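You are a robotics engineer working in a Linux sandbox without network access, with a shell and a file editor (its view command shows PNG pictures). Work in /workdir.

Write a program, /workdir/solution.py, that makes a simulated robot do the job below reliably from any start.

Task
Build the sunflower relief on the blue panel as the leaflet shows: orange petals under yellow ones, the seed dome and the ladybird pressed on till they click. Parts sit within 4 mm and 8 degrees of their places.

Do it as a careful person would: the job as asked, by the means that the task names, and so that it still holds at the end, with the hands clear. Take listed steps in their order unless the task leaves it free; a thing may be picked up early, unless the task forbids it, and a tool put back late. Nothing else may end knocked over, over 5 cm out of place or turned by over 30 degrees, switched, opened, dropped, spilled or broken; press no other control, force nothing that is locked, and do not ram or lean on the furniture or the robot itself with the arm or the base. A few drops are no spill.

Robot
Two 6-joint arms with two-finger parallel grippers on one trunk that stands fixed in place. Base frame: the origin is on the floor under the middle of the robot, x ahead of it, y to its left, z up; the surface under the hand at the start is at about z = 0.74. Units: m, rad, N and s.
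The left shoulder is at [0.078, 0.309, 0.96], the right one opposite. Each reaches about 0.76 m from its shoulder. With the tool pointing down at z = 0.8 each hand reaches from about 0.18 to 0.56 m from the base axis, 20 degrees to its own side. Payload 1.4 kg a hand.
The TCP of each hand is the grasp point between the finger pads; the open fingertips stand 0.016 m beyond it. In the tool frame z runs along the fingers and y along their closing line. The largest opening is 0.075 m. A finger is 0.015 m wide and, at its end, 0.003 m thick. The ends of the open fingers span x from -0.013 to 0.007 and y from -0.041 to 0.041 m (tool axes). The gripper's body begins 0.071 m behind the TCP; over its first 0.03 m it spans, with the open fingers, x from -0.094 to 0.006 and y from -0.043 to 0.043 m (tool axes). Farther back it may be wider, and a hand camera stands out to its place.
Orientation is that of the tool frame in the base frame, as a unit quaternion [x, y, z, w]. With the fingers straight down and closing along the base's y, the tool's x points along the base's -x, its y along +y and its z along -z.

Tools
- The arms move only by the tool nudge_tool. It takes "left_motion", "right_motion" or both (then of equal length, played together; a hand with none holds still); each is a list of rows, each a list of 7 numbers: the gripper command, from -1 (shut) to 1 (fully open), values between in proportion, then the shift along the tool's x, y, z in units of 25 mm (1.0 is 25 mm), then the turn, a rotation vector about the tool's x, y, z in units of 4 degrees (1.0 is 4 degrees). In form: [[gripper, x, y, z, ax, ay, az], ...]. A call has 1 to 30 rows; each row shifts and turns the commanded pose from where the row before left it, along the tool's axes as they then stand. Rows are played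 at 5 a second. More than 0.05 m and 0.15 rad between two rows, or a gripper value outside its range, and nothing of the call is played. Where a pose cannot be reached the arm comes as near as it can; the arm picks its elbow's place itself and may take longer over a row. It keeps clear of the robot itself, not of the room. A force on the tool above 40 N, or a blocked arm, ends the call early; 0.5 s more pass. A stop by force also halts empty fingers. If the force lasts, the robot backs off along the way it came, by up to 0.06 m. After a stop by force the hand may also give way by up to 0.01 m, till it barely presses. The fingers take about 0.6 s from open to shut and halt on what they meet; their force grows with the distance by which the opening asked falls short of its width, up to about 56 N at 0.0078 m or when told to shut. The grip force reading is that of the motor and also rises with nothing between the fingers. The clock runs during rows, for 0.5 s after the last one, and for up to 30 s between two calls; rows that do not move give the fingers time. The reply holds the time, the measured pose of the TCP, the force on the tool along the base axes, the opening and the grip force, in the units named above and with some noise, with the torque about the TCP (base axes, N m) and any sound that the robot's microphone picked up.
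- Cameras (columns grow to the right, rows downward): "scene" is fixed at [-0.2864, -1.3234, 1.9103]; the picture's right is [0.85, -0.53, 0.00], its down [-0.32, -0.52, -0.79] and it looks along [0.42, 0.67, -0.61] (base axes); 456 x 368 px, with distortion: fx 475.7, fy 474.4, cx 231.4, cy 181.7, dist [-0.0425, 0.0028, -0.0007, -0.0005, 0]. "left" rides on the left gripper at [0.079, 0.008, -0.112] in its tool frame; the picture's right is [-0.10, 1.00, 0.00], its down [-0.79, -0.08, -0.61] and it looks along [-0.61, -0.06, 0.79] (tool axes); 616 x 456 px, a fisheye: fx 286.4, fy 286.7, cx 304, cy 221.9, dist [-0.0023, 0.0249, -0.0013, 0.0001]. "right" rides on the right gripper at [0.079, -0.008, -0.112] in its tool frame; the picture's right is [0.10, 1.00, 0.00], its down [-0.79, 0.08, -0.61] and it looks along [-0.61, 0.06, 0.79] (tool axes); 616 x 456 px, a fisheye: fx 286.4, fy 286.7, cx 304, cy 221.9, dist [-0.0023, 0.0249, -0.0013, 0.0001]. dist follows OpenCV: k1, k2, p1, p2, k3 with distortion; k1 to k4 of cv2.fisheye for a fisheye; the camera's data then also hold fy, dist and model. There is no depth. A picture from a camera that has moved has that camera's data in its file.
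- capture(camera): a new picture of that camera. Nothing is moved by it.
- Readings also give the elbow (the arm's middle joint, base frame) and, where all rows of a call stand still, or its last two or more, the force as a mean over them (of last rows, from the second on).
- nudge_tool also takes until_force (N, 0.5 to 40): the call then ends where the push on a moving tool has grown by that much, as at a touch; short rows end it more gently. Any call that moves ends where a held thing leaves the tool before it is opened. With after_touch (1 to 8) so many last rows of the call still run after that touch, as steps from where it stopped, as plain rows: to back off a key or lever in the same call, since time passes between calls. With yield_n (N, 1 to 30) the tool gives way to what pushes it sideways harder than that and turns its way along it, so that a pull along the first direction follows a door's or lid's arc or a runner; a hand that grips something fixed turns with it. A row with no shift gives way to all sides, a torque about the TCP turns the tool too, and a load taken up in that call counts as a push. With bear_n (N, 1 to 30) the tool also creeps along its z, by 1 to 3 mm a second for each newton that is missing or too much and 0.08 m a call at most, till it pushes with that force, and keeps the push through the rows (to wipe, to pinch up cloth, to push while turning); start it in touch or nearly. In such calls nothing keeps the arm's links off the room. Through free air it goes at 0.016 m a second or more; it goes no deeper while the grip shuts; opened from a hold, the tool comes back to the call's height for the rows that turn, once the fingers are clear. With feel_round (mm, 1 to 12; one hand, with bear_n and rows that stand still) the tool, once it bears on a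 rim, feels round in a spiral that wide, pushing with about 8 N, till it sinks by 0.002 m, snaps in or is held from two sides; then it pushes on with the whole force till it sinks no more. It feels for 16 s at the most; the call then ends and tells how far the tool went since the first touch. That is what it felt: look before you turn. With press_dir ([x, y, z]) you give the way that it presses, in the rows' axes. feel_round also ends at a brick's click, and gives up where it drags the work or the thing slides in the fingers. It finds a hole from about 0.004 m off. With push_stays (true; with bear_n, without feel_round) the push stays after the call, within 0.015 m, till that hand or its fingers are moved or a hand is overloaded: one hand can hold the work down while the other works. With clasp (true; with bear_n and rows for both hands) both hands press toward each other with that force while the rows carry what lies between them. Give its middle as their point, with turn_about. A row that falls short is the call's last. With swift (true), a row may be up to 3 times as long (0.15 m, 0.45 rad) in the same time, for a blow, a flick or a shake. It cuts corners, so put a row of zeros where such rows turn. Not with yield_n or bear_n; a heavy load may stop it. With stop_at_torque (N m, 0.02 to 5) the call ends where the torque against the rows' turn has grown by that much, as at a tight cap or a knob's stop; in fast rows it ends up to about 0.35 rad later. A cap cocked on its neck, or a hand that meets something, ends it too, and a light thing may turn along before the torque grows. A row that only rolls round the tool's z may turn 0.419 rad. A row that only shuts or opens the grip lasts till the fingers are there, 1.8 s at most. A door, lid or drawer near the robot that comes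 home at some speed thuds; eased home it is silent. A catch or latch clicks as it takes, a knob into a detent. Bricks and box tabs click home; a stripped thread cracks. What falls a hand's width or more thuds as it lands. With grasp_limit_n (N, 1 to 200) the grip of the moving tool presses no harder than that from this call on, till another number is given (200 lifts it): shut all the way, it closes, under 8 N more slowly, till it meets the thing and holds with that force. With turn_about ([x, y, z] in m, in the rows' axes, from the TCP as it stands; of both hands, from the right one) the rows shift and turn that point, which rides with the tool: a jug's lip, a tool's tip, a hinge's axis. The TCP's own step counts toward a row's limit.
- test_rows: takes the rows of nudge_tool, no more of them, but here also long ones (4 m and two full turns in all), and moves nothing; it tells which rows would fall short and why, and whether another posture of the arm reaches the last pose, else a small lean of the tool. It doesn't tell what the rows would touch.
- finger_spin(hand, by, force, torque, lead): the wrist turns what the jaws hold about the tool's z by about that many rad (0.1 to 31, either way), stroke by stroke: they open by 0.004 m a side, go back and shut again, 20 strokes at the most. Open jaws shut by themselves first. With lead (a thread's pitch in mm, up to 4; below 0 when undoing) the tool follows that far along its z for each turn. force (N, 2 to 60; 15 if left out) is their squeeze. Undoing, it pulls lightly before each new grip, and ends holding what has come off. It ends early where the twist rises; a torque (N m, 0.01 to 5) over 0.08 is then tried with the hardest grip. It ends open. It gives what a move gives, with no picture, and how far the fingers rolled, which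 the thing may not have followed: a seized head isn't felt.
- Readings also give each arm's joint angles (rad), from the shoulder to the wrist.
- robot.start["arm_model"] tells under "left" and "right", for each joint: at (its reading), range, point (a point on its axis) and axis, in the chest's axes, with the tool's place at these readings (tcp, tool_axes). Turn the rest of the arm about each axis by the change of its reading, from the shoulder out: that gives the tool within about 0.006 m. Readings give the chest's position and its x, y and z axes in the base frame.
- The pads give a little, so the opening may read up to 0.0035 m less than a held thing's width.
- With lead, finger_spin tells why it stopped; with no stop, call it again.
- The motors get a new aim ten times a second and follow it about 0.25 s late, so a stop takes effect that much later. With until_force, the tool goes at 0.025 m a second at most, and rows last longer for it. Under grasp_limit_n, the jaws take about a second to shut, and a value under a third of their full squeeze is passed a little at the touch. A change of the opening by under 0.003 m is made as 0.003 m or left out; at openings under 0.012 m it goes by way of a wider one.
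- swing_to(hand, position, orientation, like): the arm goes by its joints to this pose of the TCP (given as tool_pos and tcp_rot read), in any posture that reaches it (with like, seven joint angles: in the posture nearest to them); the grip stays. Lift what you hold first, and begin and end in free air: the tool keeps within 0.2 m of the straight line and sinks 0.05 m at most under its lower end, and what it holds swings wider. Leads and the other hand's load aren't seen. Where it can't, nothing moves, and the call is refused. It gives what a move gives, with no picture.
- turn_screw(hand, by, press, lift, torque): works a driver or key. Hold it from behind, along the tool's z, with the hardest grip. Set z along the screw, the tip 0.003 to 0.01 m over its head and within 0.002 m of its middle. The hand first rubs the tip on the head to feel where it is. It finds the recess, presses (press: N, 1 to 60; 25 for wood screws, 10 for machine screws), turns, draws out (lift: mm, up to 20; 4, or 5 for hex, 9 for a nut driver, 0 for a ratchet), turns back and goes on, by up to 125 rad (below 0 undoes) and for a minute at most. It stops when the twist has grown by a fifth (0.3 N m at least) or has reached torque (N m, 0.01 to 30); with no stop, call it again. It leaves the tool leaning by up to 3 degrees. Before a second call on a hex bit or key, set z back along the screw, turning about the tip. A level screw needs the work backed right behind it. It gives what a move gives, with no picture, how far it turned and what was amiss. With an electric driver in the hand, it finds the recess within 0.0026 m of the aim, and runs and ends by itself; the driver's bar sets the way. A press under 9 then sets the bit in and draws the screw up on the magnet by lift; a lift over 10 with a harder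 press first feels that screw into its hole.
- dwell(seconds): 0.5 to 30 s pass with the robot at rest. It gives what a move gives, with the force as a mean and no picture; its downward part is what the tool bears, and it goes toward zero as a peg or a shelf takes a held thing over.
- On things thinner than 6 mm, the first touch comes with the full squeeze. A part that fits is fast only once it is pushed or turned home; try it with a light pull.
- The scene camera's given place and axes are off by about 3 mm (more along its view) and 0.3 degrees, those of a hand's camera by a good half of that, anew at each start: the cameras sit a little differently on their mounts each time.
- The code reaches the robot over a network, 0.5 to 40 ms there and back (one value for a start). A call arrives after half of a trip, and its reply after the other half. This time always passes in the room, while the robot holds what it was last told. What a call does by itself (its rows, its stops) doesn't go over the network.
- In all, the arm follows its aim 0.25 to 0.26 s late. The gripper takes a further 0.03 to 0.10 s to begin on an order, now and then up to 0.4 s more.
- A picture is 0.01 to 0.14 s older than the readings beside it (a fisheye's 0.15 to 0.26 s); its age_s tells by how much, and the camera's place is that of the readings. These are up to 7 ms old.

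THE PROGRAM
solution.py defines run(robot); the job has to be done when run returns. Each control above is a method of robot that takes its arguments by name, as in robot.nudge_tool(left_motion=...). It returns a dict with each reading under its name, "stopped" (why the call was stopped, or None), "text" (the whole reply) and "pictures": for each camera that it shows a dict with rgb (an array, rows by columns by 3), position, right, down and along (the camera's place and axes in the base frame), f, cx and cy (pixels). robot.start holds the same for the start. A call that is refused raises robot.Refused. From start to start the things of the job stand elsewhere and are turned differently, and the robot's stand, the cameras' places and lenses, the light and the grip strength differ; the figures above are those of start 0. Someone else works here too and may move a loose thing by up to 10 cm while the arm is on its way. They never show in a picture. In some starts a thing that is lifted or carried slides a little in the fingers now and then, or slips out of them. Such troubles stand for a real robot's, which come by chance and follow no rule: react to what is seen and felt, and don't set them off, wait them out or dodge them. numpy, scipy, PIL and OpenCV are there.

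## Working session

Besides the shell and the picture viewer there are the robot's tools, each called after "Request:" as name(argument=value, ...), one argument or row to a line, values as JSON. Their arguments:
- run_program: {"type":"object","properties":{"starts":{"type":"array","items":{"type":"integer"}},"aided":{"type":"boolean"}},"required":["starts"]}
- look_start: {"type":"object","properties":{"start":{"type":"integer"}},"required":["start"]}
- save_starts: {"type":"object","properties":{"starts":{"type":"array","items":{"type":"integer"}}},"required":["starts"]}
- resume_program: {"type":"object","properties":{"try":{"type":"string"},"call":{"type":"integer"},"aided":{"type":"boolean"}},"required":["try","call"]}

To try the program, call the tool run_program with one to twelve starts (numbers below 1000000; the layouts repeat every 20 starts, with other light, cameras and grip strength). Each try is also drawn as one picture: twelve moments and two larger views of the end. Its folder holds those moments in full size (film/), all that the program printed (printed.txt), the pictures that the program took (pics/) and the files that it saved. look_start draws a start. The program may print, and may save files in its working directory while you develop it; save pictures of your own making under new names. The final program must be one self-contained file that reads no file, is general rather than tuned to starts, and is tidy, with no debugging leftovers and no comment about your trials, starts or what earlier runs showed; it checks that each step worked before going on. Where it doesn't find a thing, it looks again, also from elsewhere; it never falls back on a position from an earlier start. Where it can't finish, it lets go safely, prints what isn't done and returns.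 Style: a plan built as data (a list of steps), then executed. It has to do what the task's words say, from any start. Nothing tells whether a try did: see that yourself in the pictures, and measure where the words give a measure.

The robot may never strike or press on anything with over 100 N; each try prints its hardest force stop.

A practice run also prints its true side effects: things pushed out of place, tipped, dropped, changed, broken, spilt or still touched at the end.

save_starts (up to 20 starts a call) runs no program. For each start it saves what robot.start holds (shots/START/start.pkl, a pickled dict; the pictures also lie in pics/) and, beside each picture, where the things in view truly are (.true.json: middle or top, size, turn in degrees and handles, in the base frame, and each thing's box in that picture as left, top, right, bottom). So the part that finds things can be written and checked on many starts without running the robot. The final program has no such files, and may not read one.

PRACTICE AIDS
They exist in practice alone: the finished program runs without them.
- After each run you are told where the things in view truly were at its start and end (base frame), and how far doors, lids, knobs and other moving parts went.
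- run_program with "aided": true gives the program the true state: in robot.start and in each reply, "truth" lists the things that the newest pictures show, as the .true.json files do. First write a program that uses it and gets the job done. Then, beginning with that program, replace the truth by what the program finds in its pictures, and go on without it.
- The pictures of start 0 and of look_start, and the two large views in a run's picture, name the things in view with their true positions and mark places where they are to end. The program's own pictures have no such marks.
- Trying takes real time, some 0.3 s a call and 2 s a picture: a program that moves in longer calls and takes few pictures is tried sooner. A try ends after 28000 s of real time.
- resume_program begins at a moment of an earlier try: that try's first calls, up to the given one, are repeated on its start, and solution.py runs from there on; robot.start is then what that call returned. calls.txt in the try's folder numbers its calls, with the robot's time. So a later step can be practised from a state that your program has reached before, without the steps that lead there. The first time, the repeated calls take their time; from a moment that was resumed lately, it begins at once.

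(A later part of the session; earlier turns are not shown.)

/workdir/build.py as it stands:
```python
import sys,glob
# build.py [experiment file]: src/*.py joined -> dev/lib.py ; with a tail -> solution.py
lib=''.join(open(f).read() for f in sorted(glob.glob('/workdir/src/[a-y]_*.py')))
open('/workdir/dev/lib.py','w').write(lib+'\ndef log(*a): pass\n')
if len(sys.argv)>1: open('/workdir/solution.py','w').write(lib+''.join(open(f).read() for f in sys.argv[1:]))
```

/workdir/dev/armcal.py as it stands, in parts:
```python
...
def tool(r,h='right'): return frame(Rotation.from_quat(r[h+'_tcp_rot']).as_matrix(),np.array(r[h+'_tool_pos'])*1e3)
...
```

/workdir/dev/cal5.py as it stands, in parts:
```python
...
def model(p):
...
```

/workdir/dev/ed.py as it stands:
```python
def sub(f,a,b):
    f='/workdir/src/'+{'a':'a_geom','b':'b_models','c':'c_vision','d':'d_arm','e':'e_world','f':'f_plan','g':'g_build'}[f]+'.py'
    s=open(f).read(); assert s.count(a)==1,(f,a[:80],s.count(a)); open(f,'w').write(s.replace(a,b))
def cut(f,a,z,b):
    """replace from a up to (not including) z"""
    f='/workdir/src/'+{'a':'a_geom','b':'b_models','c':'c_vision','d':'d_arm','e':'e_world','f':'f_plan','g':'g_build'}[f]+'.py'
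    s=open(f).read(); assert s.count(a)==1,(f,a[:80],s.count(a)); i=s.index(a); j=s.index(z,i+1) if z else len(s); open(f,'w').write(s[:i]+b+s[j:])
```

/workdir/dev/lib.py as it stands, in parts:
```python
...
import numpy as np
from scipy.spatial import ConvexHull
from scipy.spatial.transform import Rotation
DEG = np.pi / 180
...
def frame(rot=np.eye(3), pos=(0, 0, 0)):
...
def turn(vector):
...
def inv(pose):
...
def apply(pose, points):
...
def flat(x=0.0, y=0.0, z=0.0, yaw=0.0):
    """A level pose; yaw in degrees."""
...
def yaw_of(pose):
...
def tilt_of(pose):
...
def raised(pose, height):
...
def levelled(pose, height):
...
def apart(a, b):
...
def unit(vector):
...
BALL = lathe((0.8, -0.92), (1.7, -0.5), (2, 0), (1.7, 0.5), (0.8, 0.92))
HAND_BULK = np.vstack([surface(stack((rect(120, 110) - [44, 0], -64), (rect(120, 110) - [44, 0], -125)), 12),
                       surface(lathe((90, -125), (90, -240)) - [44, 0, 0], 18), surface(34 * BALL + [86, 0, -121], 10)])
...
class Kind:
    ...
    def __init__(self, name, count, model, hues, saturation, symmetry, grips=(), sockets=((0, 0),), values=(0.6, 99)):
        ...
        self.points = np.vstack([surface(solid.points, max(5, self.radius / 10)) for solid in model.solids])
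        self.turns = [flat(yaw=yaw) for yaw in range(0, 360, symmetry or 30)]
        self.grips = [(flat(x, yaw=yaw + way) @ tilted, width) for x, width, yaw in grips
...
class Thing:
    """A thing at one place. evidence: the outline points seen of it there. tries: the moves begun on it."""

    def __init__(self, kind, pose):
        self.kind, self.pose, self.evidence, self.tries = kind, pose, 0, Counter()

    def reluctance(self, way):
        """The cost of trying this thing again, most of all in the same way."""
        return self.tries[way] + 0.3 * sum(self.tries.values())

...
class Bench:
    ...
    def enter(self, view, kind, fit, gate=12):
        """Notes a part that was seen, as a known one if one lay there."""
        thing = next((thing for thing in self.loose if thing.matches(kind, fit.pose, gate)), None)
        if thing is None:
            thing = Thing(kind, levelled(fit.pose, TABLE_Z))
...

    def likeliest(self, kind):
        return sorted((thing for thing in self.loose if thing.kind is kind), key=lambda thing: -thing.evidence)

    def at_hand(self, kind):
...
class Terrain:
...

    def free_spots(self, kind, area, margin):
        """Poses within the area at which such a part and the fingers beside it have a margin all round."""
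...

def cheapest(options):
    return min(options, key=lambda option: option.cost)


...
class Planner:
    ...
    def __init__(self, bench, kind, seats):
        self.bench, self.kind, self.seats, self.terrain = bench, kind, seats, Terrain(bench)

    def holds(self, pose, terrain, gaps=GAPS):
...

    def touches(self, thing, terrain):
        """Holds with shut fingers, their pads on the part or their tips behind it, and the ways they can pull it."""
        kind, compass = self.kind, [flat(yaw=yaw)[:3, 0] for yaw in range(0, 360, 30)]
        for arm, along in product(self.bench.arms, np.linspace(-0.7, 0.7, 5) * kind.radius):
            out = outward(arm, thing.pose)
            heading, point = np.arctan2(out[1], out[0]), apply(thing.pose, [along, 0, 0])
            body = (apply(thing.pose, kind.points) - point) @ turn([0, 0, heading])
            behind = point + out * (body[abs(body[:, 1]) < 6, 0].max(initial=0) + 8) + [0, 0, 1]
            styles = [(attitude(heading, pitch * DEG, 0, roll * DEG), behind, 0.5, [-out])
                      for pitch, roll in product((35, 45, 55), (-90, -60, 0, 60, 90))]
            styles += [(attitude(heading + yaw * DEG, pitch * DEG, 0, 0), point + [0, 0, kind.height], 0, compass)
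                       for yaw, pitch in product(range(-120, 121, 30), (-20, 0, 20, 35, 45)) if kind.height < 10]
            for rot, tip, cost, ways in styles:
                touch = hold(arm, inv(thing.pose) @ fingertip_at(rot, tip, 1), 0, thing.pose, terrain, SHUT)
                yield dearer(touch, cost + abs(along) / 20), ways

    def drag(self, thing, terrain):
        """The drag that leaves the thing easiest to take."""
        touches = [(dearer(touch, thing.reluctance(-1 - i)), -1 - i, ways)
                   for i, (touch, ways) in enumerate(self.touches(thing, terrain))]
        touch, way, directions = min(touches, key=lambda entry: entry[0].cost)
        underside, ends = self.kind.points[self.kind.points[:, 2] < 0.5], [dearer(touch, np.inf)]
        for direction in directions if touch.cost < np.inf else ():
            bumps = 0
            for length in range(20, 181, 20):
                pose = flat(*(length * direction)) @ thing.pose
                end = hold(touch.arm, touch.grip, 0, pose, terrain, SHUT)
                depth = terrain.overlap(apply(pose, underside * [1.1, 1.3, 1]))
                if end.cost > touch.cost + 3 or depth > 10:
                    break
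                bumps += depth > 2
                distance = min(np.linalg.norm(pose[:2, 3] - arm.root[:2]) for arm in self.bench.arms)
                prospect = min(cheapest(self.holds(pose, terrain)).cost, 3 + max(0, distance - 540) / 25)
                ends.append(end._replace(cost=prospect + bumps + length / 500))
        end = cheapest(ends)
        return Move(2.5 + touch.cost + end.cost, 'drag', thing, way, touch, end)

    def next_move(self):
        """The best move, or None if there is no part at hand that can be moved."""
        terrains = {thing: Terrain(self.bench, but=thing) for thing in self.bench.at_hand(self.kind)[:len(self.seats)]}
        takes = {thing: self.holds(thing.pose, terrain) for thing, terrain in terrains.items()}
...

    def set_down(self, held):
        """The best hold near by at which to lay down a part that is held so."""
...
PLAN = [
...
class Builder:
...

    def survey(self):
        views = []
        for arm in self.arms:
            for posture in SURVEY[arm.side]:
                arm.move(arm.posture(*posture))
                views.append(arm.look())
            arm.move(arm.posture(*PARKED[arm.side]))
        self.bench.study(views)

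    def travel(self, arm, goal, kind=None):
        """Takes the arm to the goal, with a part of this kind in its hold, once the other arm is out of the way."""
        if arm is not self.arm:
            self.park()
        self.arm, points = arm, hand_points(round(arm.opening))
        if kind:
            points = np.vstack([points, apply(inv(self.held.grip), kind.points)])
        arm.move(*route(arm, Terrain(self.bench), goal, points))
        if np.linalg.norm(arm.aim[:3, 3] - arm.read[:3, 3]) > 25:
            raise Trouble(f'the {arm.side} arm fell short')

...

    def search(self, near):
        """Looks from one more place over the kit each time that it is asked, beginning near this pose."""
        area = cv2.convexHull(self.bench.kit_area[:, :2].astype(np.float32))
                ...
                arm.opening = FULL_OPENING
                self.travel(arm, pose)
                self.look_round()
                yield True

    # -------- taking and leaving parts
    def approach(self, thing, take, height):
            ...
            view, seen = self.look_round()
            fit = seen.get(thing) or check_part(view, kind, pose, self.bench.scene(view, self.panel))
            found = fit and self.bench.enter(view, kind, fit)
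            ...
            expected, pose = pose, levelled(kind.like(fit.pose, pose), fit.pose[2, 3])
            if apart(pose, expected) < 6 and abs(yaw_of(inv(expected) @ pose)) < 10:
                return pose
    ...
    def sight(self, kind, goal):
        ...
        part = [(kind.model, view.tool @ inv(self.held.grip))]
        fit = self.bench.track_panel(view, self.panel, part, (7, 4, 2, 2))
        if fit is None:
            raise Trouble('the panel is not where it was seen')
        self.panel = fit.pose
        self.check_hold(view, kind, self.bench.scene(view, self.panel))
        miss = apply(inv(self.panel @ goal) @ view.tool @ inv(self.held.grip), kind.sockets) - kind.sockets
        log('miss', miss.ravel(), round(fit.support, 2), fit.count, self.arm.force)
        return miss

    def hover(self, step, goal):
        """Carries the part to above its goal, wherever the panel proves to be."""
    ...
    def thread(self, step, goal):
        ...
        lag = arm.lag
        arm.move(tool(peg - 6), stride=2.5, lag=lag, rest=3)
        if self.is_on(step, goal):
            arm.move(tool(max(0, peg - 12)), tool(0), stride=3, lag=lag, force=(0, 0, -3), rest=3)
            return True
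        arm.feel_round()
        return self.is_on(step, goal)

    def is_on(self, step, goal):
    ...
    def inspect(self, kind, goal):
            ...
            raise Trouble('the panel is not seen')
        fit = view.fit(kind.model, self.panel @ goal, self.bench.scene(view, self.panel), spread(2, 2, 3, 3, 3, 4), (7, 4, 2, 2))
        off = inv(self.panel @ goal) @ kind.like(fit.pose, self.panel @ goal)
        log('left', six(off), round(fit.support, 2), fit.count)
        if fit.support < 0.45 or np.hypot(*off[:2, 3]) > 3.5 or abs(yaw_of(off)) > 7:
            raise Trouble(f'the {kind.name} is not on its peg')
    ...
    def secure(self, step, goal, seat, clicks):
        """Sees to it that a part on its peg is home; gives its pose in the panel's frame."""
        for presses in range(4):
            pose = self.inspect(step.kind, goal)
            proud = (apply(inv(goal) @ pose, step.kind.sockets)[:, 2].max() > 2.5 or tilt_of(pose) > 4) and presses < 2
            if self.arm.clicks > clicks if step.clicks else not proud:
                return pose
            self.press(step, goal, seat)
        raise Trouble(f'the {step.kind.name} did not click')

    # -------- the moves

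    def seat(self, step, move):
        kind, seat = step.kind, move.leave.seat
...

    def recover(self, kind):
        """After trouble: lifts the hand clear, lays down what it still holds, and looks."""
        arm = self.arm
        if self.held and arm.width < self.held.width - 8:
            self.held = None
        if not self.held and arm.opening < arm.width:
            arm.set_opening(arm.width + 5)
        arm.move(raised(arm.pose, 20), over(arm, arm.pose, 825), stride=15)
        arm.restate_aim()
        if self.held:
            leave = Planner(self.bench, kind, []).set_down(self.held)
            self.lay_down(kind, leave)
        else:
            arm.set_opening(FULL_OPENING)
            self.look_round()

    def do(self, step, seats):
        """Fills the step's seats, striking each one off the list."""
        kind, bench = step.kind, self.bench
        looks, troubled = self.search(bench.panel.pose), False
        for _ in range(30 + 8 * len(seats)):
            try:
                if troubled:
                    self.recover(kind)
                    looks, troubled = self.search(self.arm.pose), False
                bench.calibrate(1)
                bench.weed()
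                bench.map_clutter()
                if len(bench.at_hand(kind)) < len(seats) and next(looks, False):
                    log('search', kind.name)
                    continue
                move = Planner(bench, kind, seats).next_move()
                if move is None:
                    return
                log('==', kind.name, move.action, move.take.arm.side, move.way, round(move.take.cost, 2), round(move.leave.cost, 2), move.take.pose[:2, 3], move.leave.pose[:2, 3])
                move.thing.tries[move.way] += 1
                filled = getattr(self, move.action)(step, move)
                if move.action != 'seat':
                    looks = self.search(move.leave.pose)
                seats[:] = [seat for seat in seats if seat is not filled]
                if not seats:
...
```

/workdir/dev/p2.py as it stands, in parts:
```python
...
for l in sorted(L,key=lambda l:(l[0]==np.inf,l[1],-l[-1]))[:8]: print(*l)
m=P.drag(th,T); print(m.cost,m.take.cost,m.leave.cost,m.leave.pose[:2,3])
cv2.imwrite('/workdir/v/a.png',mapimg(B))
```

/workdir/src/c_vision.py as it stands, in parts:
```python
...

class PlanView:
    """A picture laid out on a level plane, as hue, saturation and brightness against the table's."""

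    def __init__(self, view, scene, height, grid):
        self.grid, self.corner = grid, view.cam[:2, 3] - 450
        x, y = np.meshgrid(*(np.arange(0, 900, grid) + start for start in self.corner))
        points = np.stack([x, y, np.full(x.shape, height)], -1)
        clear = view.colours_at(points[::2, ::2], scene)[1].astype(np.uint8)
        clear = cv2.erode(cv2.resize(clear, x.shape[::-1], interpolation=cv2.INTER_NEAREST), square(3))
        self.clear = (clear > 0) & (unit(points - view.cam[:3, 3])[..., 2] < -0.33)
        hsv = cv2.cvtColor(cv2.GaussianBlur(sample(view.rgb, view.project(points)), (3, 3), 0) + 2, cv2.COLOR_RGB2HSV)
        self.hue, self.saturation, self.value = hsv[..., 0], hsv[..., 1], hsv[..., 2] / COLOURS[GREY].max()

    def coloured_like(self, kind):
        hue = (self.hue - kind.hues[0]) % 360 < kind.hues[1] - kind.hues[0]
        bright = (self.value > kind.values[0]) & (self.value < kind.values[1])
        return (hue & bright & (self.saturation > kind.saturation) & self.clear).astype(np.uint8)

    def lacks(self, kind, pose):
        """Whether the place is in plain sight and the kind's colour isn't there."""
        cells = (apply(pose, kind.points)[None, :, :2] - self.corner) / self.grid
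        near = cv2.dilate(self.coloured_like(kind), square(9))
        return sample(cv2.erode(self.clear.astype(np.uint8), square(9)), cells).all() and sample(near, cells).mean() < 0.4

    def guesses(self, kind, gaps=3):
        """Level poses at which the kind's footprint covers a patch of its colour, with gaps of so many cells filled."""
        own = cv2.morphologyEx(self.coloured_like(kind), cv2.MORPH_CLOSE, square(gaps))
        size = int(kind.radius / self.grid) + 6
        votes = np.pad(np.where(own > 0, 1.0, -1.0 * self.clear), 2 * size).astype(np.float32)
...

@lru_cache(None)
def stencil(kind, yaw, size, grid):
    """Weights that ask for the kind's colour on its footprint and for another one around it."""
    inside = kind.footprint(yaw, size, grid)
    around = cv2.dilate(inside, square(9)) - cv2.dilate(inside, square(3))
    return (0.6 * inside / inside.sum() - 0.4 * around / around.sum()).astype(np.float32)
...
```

```bash
cd /workdir/dev && python - <<'E'
from ed import *
sub('a','from scipy.spatial import ConvexHull','from scipy.optimize import linprog\nfrom scipy.spatial import ConvexHull')
cut('b','HAND_BULK = ','\n\n\n@lru_cache(None)\ndef hand_points','''HAND_BULK = np.vstack([surface(stack((rect(112, 94), -66), (rect(112, 94), -101)) - [44, 0, 0], 10),
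                       surface(stack((rect(120, 110), -101), (rect(120, 110), -125)) - [44, 0, 0], 14),
                       surface(lathe((90, -125), (90, -240)) - [44, 0, 0], 18), surface(34 * BALL + [86, 0, -121], 10)])''')
# plan view
cut('c','class PlanView','    def coloured_like','''class PlanView:
    """A picture laid out on a level plane, as hue, saturation and brightness against the table's."""

    def __init__(self, view, scene, height, grid):
        self.view, self.grid, self.corner = view, grid, view.cam[:2, 3] - 450
        x, y = np.meshgrid(*(np.arange(0, 900, grid) + start for start in self.corner))
        points = np.stack([x, y, np.full(x.shape, height)], -1)
        self.rays = unit(points - view.cam[:3, 3])
        self.clear = self.inside(view.colours_at(points[::2, ::2], scene)[1]) & (self.rays[..., 2] < -0.33)
        self.rgb = cv2.GaussianBlur(sample(view.rgb, view.project(points)), (3, 3), 0)
        hsv = cv2.cvtColor(self.rgb + 2, cv2.COLOR_RGB2HSV)
        self.hue, self.saturation, self.value = hsv[..., 0], hsv[..., 1], hsv[..., 2] / COLOURS[GREY].max()

    def enlarged(self, coarse):
        return cv2.resize(coarse.astype(np.uint8), self.rays.shape[1::-1], interpolation=cv2.INTER_NEAREST)

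    def inside(self, coarse):
        return cv2.erode(self.enlarged(coarse), square(3)) > 0

    def set_against(self, scene, colour):
        """Keeps this colour only where it stands out from what the scene has there."""
        rays = self.rays[::2, ::2]
        behind = self.view.cast(scene, rays.reshape(-1, 3))[1].reshape(rays.shape[:2])
        own, other = (np.linalg.norm(tint(self.rgb) - TINTS[c], axis=-1) for c in (colour, self.enlarged(behind)))
        self.saturation[other < own] = 0
        self.clear &= self.inside(~FAINT[colour][behind])

''')
sub('e','''    """A thing at one place. evidence: the outline points seen of it there. tries: the moves begun on it."""

    def __init__(self, kind, pose):
        self.kind, self.pose, self.evidence, self.tries = kind, pose, 0, Counter()
''','''    """A thing at one place.

    evidence: the outline points seen of it there. tries: the moves begun on it. astray: it lies on top of other things.
    """

    def __init__(self, kind, pose, astray=False):
        self.kind, self.pose, self.astray, self.evidence, self.tries = kind, pose, astray, 0, Counter()
''')
sub('e','''        thing = next((thing for thing in self.loose if thing.matches(kind, fit.pose, gate)), None)
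        if thing is None:''','''        thing = next((thing for thing in self.loose if thing.matches(kind, fit.pose, gate) and not thing.astray), None)
        if thing is None:''')
sub('e','''    def likeliest(self, kind):
        return sorted((thing for thing in self.loose if thing.kind is kind), key=lambda thing: -thing.evidence)
''','''    def find_stray(self, view, panel, kind):
        """The fit of a part that has come to lie on the panel or on other parts, if the view shows one. Enters it."""
        as_seen = np.eye(4) if panel is None else panel @ inv(self.panel.pose)
        known = [thing for thing in self.loose if thing.astray and thing.kind is kind]
        self.loose = [thing for thing in self.loose if thing not in known]
        scene = self.scene(view, panel) + [(thing.kind.model, as_seen @ thing.pose) for thing in self.loose]
        plan, terrain, fits = PlanView(view, [view.hand], PANEL_Z + 12, 2.0), Terrain(self), []
        plan.set_against(scene, kind.model.solids[0].colour)
        eye = view.cam[:3, 3]
        for guess, height in product(plan.guesses(kind, gaps=5), TABLE_Z + np.arange(6, 40, 8)):
            share = (eye[2] - height - 0.6 * kind.height) / (eye[2] - PANEL_Z - 12)
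            place = flat(*(eye + share * (guess[:3, 3] - eye))[:2], height, yaw_of(guess))
            rest = as_seen @ terrain.settle(kind, inv(as_seen) @ place)
            if abs(rest[2, 3] - height) < 7 and (inv(as_seen) @ rest)[2, 3] > TABLE_Z + 2 and tilt_of(rest) < 40:
                for start in (rest, levelled(rest, height)):
                    fits.append(check_part(view, kind, start, scene, spread(5, 5, 3, 5, 5, 12)))
        fit = max(filter(None, fits), key=lambda fit: fit.support ** 2 * fit.count, default=None)
        if fit:
            stray = known[0] if known else Thing(kind, None, astray=True)
            stray.pose, stray.evidence, known = inv(as_seen) @ fit.pose, stray.evidence + fit.count, [stray]
            log('stray', stray.pose[:3, 3], round(yaw_of(stray.pose)), round(tilt_of(stray.pose)), round(fit.support, 2), fit.count)
        self.loose += known
        return fit

    def likeliest(self, kind):
        return sorted((thing for thing in self.loose if thing.kind is kind), key=lambda thing: (not thing.astray, -thing.evidence))
''')
sub('e','''    def free_spots(self''','''    def settle(self, kind, pose):
        """The pose in which a part at this place and turn comes to rest on what lies under it."""
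        pose, base = levelled(pose, 0), kind.underside * 0.85
        under = self.read(self.heights, apply(pose, base))
        along, across, height = linprog([0, 0, 1], -base - [0, 0, 1], -under, bounds=(None, None)).x
        return raised(pose, height) @ frame(turn(np.arctan([across, -along, 0])))

    def free_spots(self''')
sub('b','''        self.turns = [flat''','''        cells = np.argwhere(self.footprint(0, int(self.radius), 2.0))[:, ::-1]
        self.underside = level(2.0 * (cells - int(self.radius)), 0)
        self.turns = [flat''')
# planner
sub('f','''        self.bench, self.kind, self.seats, self.terrain = bench, kind, seats, Terrain(bench)
''','''        self.bench, self.kind, self.seats = bench, kind, seats
        self.stray = next((thing for thing in bench.at_hand(kind) if thing.astray), None)
        self.terrain = Terrain(bench, but=self.stray)
''')
cut('f','    def touches(self','    def set_down','''    def touches(self, thing, terrain):
        """Holds with shut fingers, their pads on the part or their tips behind it, and the bearings they can pull it at."""
        kind, body = self.kind, apply(thing.pose, self.kind.points)
        for arm, along in product(self.bench.arms, np.linspace(-0.7, 0.7, 5) * kind.radius):
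            out = outward(arm, thing.pose)
            heading, point = np.arctan2(out[1], out[0]), apply(thing.pose, [along, 0, 0])
            styles = [(attitude(heading + yaw * DEG, pitch * DEG, 0, 0), point + [0, 0, kind.height], 0, BEARINGS)
                      for yaw, pitch in product(range(-120, 121, 30), (-20, 0, 20, 35, 45)) if kind.height < 10]
            for bearing in (bearing for bearing in BEARINGS if flat(yaw=bearing)[:3, 0] @ out < -0.45):
                ahead, aside, _ = ((body - point) @ flat(yaw=bearing)[:3, :3]).T
                depth = -ahead[abs(aside) < 6].min(initial=0)
                behind = point + apply(flat(yaw=bearing), [-depth - 7, 0, 3])
                styles += [(attitude(heading, pitch * DEG, 0, side * roll * DEG), behind, depth / 25, [bearing])
                           for (pitch, roll), side in product(RAKES, (1, -1)) if roll or side > 0]
            for rot, tip, cost, bearings in styles:
                touch = hold(arm, inv(thing.pose) @ fingertip_at(rot, tip, 1), 0, thing.pose, terrain, SHUT)
                yield dearer(touch, cost + abs(along) / 20), bearings

    def drags(self, thing, terrain):
        """Drags that leave the thing easier to take."""
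        @lru_cache(None)
        def outlook(bearing, length):
            """Where the thing gets to, and the cost of what it bumps into and of taking it there."""
            poses = [flat(*apply(flat(yaw=bearing), [part, 0, 0])) @ thing.pose for part in range(length, 0, -20)]
            depths = np.array([terrain.overlap(apply(pose, self.kind.underside * [1.1, 1.3, 1])) for pose in poses])
            distance = min(np.linalg.norm(poses[0][:2, 3] - arm.root[:2]) for arm in self.bench.arms)
            prospect = min(cheapest(self.holds(poses[0], terrain)).cost, 3 + max(0, distance - 540) / 25)
            return poses[0], prospect + (depths > 2).sum() + length / 500 if depths.max() < 10 else np.inf

        touches = [(dearer(touch, thing.reluctance(-1 - i)), -1 - i, bearings)
                   for i, (touch, bearings) in enumerate(self.touches(thing, terrain)) if touch.cost < np.inf]
        touches.sort(key=lambda entry: entry[0].cost)
        for touch, way, bearings in touches[:8] + touches[8:60:4]:
            for bearing in bearings:
                for length in range(20, 181 if len(bearings) > 1 else 81, 20):
                    pose, cost = outlook(bearing, length)
                    end = hold(touch.arm, touch.grip, 0, pose, terrain, SHUT)
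                    if cost == np.inf or end.cost > touch.cost + 3:
                        break
                    if length > 20:
                        yield Move(2.5 + touch.cost + cost, 'drag', thing, way, touch, end._replace(cost=cost))

    def next_move(self):
        """The best move, or None if there is no part at hand that can be moved."""
        things = [self.stray] if self.stray else self.bench.at_hand(self.kind)[:len(self.seats)]
        terrains = {thing: Terrain(self.bench, but=thing) for thing in things}
        takes = {thing: self.holds(thing.pose, terrain) for thing, terrain in terrains.items()}

        def carries(action, leaves):
            return [Move(take.cost + leave.cost + thing.reluctance(way), action, thing, way, take, leave)
                    for thing in takes for way, (take, leave) in enumerate(zip(takes[thing], leaves))]

        if not takes:
            return None
        seatings = self.seatings()
        move, least = cheapest(carries('seat', seatings)), cheapest(seatings).cost
        if move.cost > least + 1.2:
            move = cheapest([move, *carries('relay', self.relayings(seatings))])
        for thing in things:
            if move.cost > least + 3.5:
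                move = cheapest([move, *(dearer(drag, least) for drag in self.drags(thing, terrains[thing]))])
        return move if move.cost < 30 else None

''')
sub('f','''

def cheapest(options):''','''BEARINGS = range(0, 360, 30)
RAKES = ((35, 0), (45, 0), (45, 60), (55, 90), (60, 90))  # the tool's pitch and roll


def cheapest(options):''')
# builder
sub('g','''    def search(self, near):
        """Looks from one more place over the kit each time that it is asked, beginning near this pose."""''','''    def search(self, kind, near):
        """Looks for such a part from one more place over the kit each time that it is asked, beginning near this pose."""''')
sub('g','''                self.travel(arm, pose)
                self.look_round()
                yield True''','''                self.travel(arm, pose)
                view, _ = self.look_round()
                self.bench.find_stray(view, self.panel, kind)
                yield True''')
cut('g','''            fit = seen.get(thing) or check_part''','''            if apart(pose, expected) < 6''','''            if thing.astray:
                fit = self.bench.find_stray(view, self.panel, kind)
                found = fit and thing
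            else:
                fit = seen.get(thing) or check_part(view, kind, pose, self.bench.scene(view, self.panel))
                found = fit and self.bench.enter(view, kind, fit)
            self.bench.loose = [other for other in self.bench.loose if other is not thing or found is thing]
            self.bench.weed(first=found)
            if found is not thing:
                raise Trouble(f'the {kind.name} is not where it was seen')
            expected, pose = pose, kind.like(fit.pose, pose)
            pose = pose if thing.astray else levelled(pose, pose[2, 3])
''')
sub('g','''        fit = self.bench.track_panel(view, self.panel, part, (7, 4, 2, 2))
        if fit is None:
            raise Trouble('the panel is not where it was seen')
''','''        fit = self.bench.track_panel(view, self.panel, part, (7, 4, 2, 2)) or self.bench.search_panel(view, part)
        if fit is None:
            raise Trouble('the panel is not seen')
''')
sub('g','''        log('miss', miss.ravel(), round(fit.support, 2), fit.count, self.arm.force)
''','''        log('miss', miss.ravel(), round(fit.support, 2), fit.count, self.arm.force)
        if abs(miss[:, :2]).max() > 15:
            raise Trouble('the panel has moved')
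''')
sub('g','''        arm.move(tool(peg - 6), stride=2.5, lag=lag, rest=3)
        if self.is_on(step, goal):
            arm.move(tool(max(0, peg - 12)), tool(0), stride=3, lag=lag, force=(0, 0, -3), rest=3)
            return True
        arm.feel_round()
        return self.is_on(step, goal)
''','''        arm.move(tool(peg - 5), stride=2.5, lag=lag, rest=1)
        arm.move(tool(peg - 5), stride=2.5, lag=lag, force=(0, 0, -4), rest=3)
        if self.is_on(step, goal):
            arm.move(tool(0), stride=3, lag=lag, force=(0, 0, -3), rest=3)
            return True
        arm.feel_round()
        return self.is_on(step, goal)
''')
cut('g','''        fit = view.fit(kind.model, self.panel @ goal, self.bench.scene''','''        off = inv(self.panel @ goal)''','''        others = self.bench.scene(view, self.panel)
        fit = view.fit(kind.model, self.panel @ goal, others, spread(2, 2, 3, 3, 3, 4), (7, 4, 2, 2))
        fit = by_pattern(view, fit, others) if kind is LADYBIRD else fit
''')
sub('g','abs(yaw_of(off)) > 7:','abs(yaw_of(off)) > 5.5:')
cut('g','''        for presses in range(4):''','''    # -------- the moves''','''        for presses in range(4):
            if step.clicks and self.arm.clicks > clicks:
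                return goal
            pose = self.inspect(step.kind, goal)
            proud = apply(inv(goal) @ pose, step.kind.sockets)[:, 2].max() > 2.5 or tilt_of(pose) > 4
            if not step.clicks and (presses > 1 or not proud):
                return pose
            self.press(step, goal, seat)
        raise Trouble(f'the {step.kind.name} did not click')

''')
cut('g','    def recover(self',None,'''    def recover(self, kind):
        """After trouble: lifts the hand clear, lays down what it still holds, and looks."""
        arm = self.arm
        if self.held and arm.width < self.held.width - 8:
            self.held = None
        if not self.held and arm.opening < arm.width:
            arm.set_opening(arm.width + 5)
        arm.move(raised(arm.pose, 20), over(arm, arm.pose, 825), stride=15)
        arm.restate_aim()
        if self.held:
            self.lay_down(kind, Planner(self.bench, kind, []).set_down(self.held))
        else:
            arm.set_opening(FULL_OPENING)
            self.look_round()

    def do(self, step, seats):
        """Fills the step's seats, striking each one off the list."""
        kind, bench = step.kind, self.bench
        looks, troubled = self.search(kind, bench.panel.pose), False
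        for _ in range(50 + 10 * len(seats)):
            try:
                if troubled:
                    self.recover(kind)
                    looks, troubled = self.search(kind, self.arm.pose), False
                bench.calibrate(1)
                bench.weed()
                bench.map_clutter()
                if len(bench.at_hand(kind)) < len(seats) and next(looks, False):
                    log('search', kind.name)
                    continue
                move = Planner(bench, kind, seats).next_move()
                if move is None:
                    return
                log('==', kind.name, move.action, move.take.arm.side, move.way, round(move.take.cost, 2), round(move.leave.cost, 2), move.take.pose[:2, 3], move.leave.pose[:2, 3])
                move.thing.tries[move.way] += 1
                filled = getattr(self, move.action)(step, move)
                seats[:] = [seat for seat in seats if seat is not filled]
                if not seats:
                    return
                looks = self.search(kind, move.leave.pose) if move.action != 'seat' else looks
            except Trouble as trouble:
                print(f'{trouble}; looking again')
                troubled = True

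    def withdraw(self, kind):
        """Lays down what is still held and takes the hands clear."""
        for attempt in range(3):
            try:
                if self.arm and (attempt or self.held):
                    self.recover(kind)
                return self.park()
            except Trouble as trouble:
                print(trouble)


def run(robot):
    builder = Builder(robot)
    left = [(step, [Thing(step.kind, pose) for pose in step.seats]) for step in PLAN]
    if builder.survey():
        for step, seats in left:
            builder.do(step, seats)
            if seats:
                break
        builder.withdraw(step.kind)
    missing = [f'{len(seats)} x {step.kind.name}' for step, seats in left if seats]
    print('Not done: ' + ', '.join(missing) if missing else 'The sunflower is built.')
''')
cut('g','    def survey(self):','    def travel(self','''    def survey(self):
        """Looks over the bench with both hands, and once more from higher up if need be; tells whether it found the panel."""
        for rise in (0, 30):
            views = []
            for arm in self.arms:
                for posture in (*SURVEY[arm.side], PARKED[arm.side]):
                    try:
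                        arm.move(raised(arm.posture(*posture), rise))
                    except Trouble as trouble:
                        print(trouble)
                        arm.restate_aim()
                    views += [arm.look()] if posture in SURVEY[arm.side] else []
            self.bench.study(views)
            if self.bench.panel:
                return True
        print('The panel is not to be seen.')
        return False

''')
E
python ../build.py; sed -i 's/^m=P.drag(th,T); /m=cheapest(list(P.drags(th,T))); /; s/^L=\[\]/L=[]; t0=time.time()/; s/m.leave.pose\[:2,3\])$/m.leave.pose[:2,3],time.time()-t0)/; s/\[:8\]/[:3]/' p2.py; sed -i 's/    return U(open(f,.rb.)).load()/    B=U(open(f,"rb")).load()\n    for t in B.loose: t.astray=False\n    return B/' sv.py; python p2.py 017_start4 735 -50; python p2.py 017_start4 744 132; python p2.py 017_start0 758 113
```

```text
orange petal [740.33 -33.39] -119.5237995920697 [] [array([ 1.14, -1.53, -0.32, -1.62, -0.67,  4.03, -6.55]), array([ 1.29,  0.63, -1.1 ,  1.31,  1.45, -1.48,  0.16])]
holds [inf inf inf inf inf inf inf inf inf inf inf inf inf inf inf inf inf inf inf inf inf inf inf inf inf inf inf inf inf inf inf inf]
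1.2582690835085675 1.874647794060825 right 1 [ 0.4   1.6   0.31 -0.   -0.03 -1.62] 119.99999999999999 -1.9812001678719753 [756.77 -39.49 741.98] 0.06282266966352323
0.6949175788799373 1.977908312384142 right 1 [ 0.38  1.5   0.53 -0.12 -0.01 -1.63] 119.99999999999999 1.7629394493610562 [646.37 -43.9  746.59] 0.28152926279601964
0.7986570541430466 2.0816477876472512 right 1 [ 0.24  1.53  0.47 -0.08  0.11  1.44] 119.99999999999999 -1.9812001678719753 [753.28 -62.14 741.98] 0.22097611349050839
13.047810528156456 1.874647794060825 8.67316273409563 [671.04   6.61] 17.12229061126709
yellow petal [745.38 151.03] 125.79919551051348 [] [array([ 1.14, -1.53, -0.32, -1.62, -0.67,  4.03, -6.55]), array([ 1.29,  0.63, -1.1 ,  1.31,  1.45, -1.48,  0.16])]
holds [inf inf inf inf inf inf inf inf inf inf inf inf inf inf inf inf inf inf inf inf inf inf inf inf inf inf inf inf inf inf inf inf]
0.5910766978759829 1.2043220413663547 left 1 [-0.29  1.41  0.61 -0.09  0.02  1.57] 125.00000000000001 -2.143019506525775 [761.76 156.22 742.14] 0.36349195200712847
0.6248124376342072 1.4066671463616536 left 1 [-0.3   1.45  0.6  -0.21  0.03  1.56] 120.00000000000001 -1.9812001678719753 [769.81 145.52 741.98] 0.3475128273300778
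0.799078543709104 1.5809332524365505 left 1 [-0.3   1.48  0.46 -0.01  0.03  1.56] 125.00000000000001 -2.143019506525775 [768.97 145.05 742.14] 0.21471216782500596
12.47364497902393 1.9995226629966696 7.974122316027261 [705.38 151.03] 16.549967527389526
orange petal [747.8  116.46] -79.64984726718826 [] [array([-0.57, -1.03, -0.48,  3.11,  1.83, -2.79, -8.11]), array([ 0.64,  0.83, -1.91,  5.01, -0.06, -1.53, -2.7 ])]
holds [inf inf inf inf inf inf inf inf inf inf inf inf inf inf inf inf inf inf inf inf inf inf inf inf inf inf inf inf inf inf inf inf]
0.6139980532090954 1.2739596277217875 left 1 [-0.32  1.44  0.61 -0.27  0.04  1.57] 119.99999999999999 -1.9812001678719753 [765.78 122.81 741.98] 0.36094763894756676
0.6421954250614244 1.3021569995741165 left 1 [-0.17  1.46  0.58 -0.25 -0.09 -1.49] 119.99999999999999 1.7629394493610562 [703.03 247.9  746.59] 0.3259445450118157
0.6955958426697568 1.3361384765398112 left 1 [-0.34  1.48  0.52 -0.22  0.06  1.57] 119.99999999999999 -1.9812001678719753 [768.44 111.06 741.98] 0.2710249731772034
11.156246512268837 1.697982122652836 6.9582643896160015 [678.52 156.46] 18.486379623413086
```

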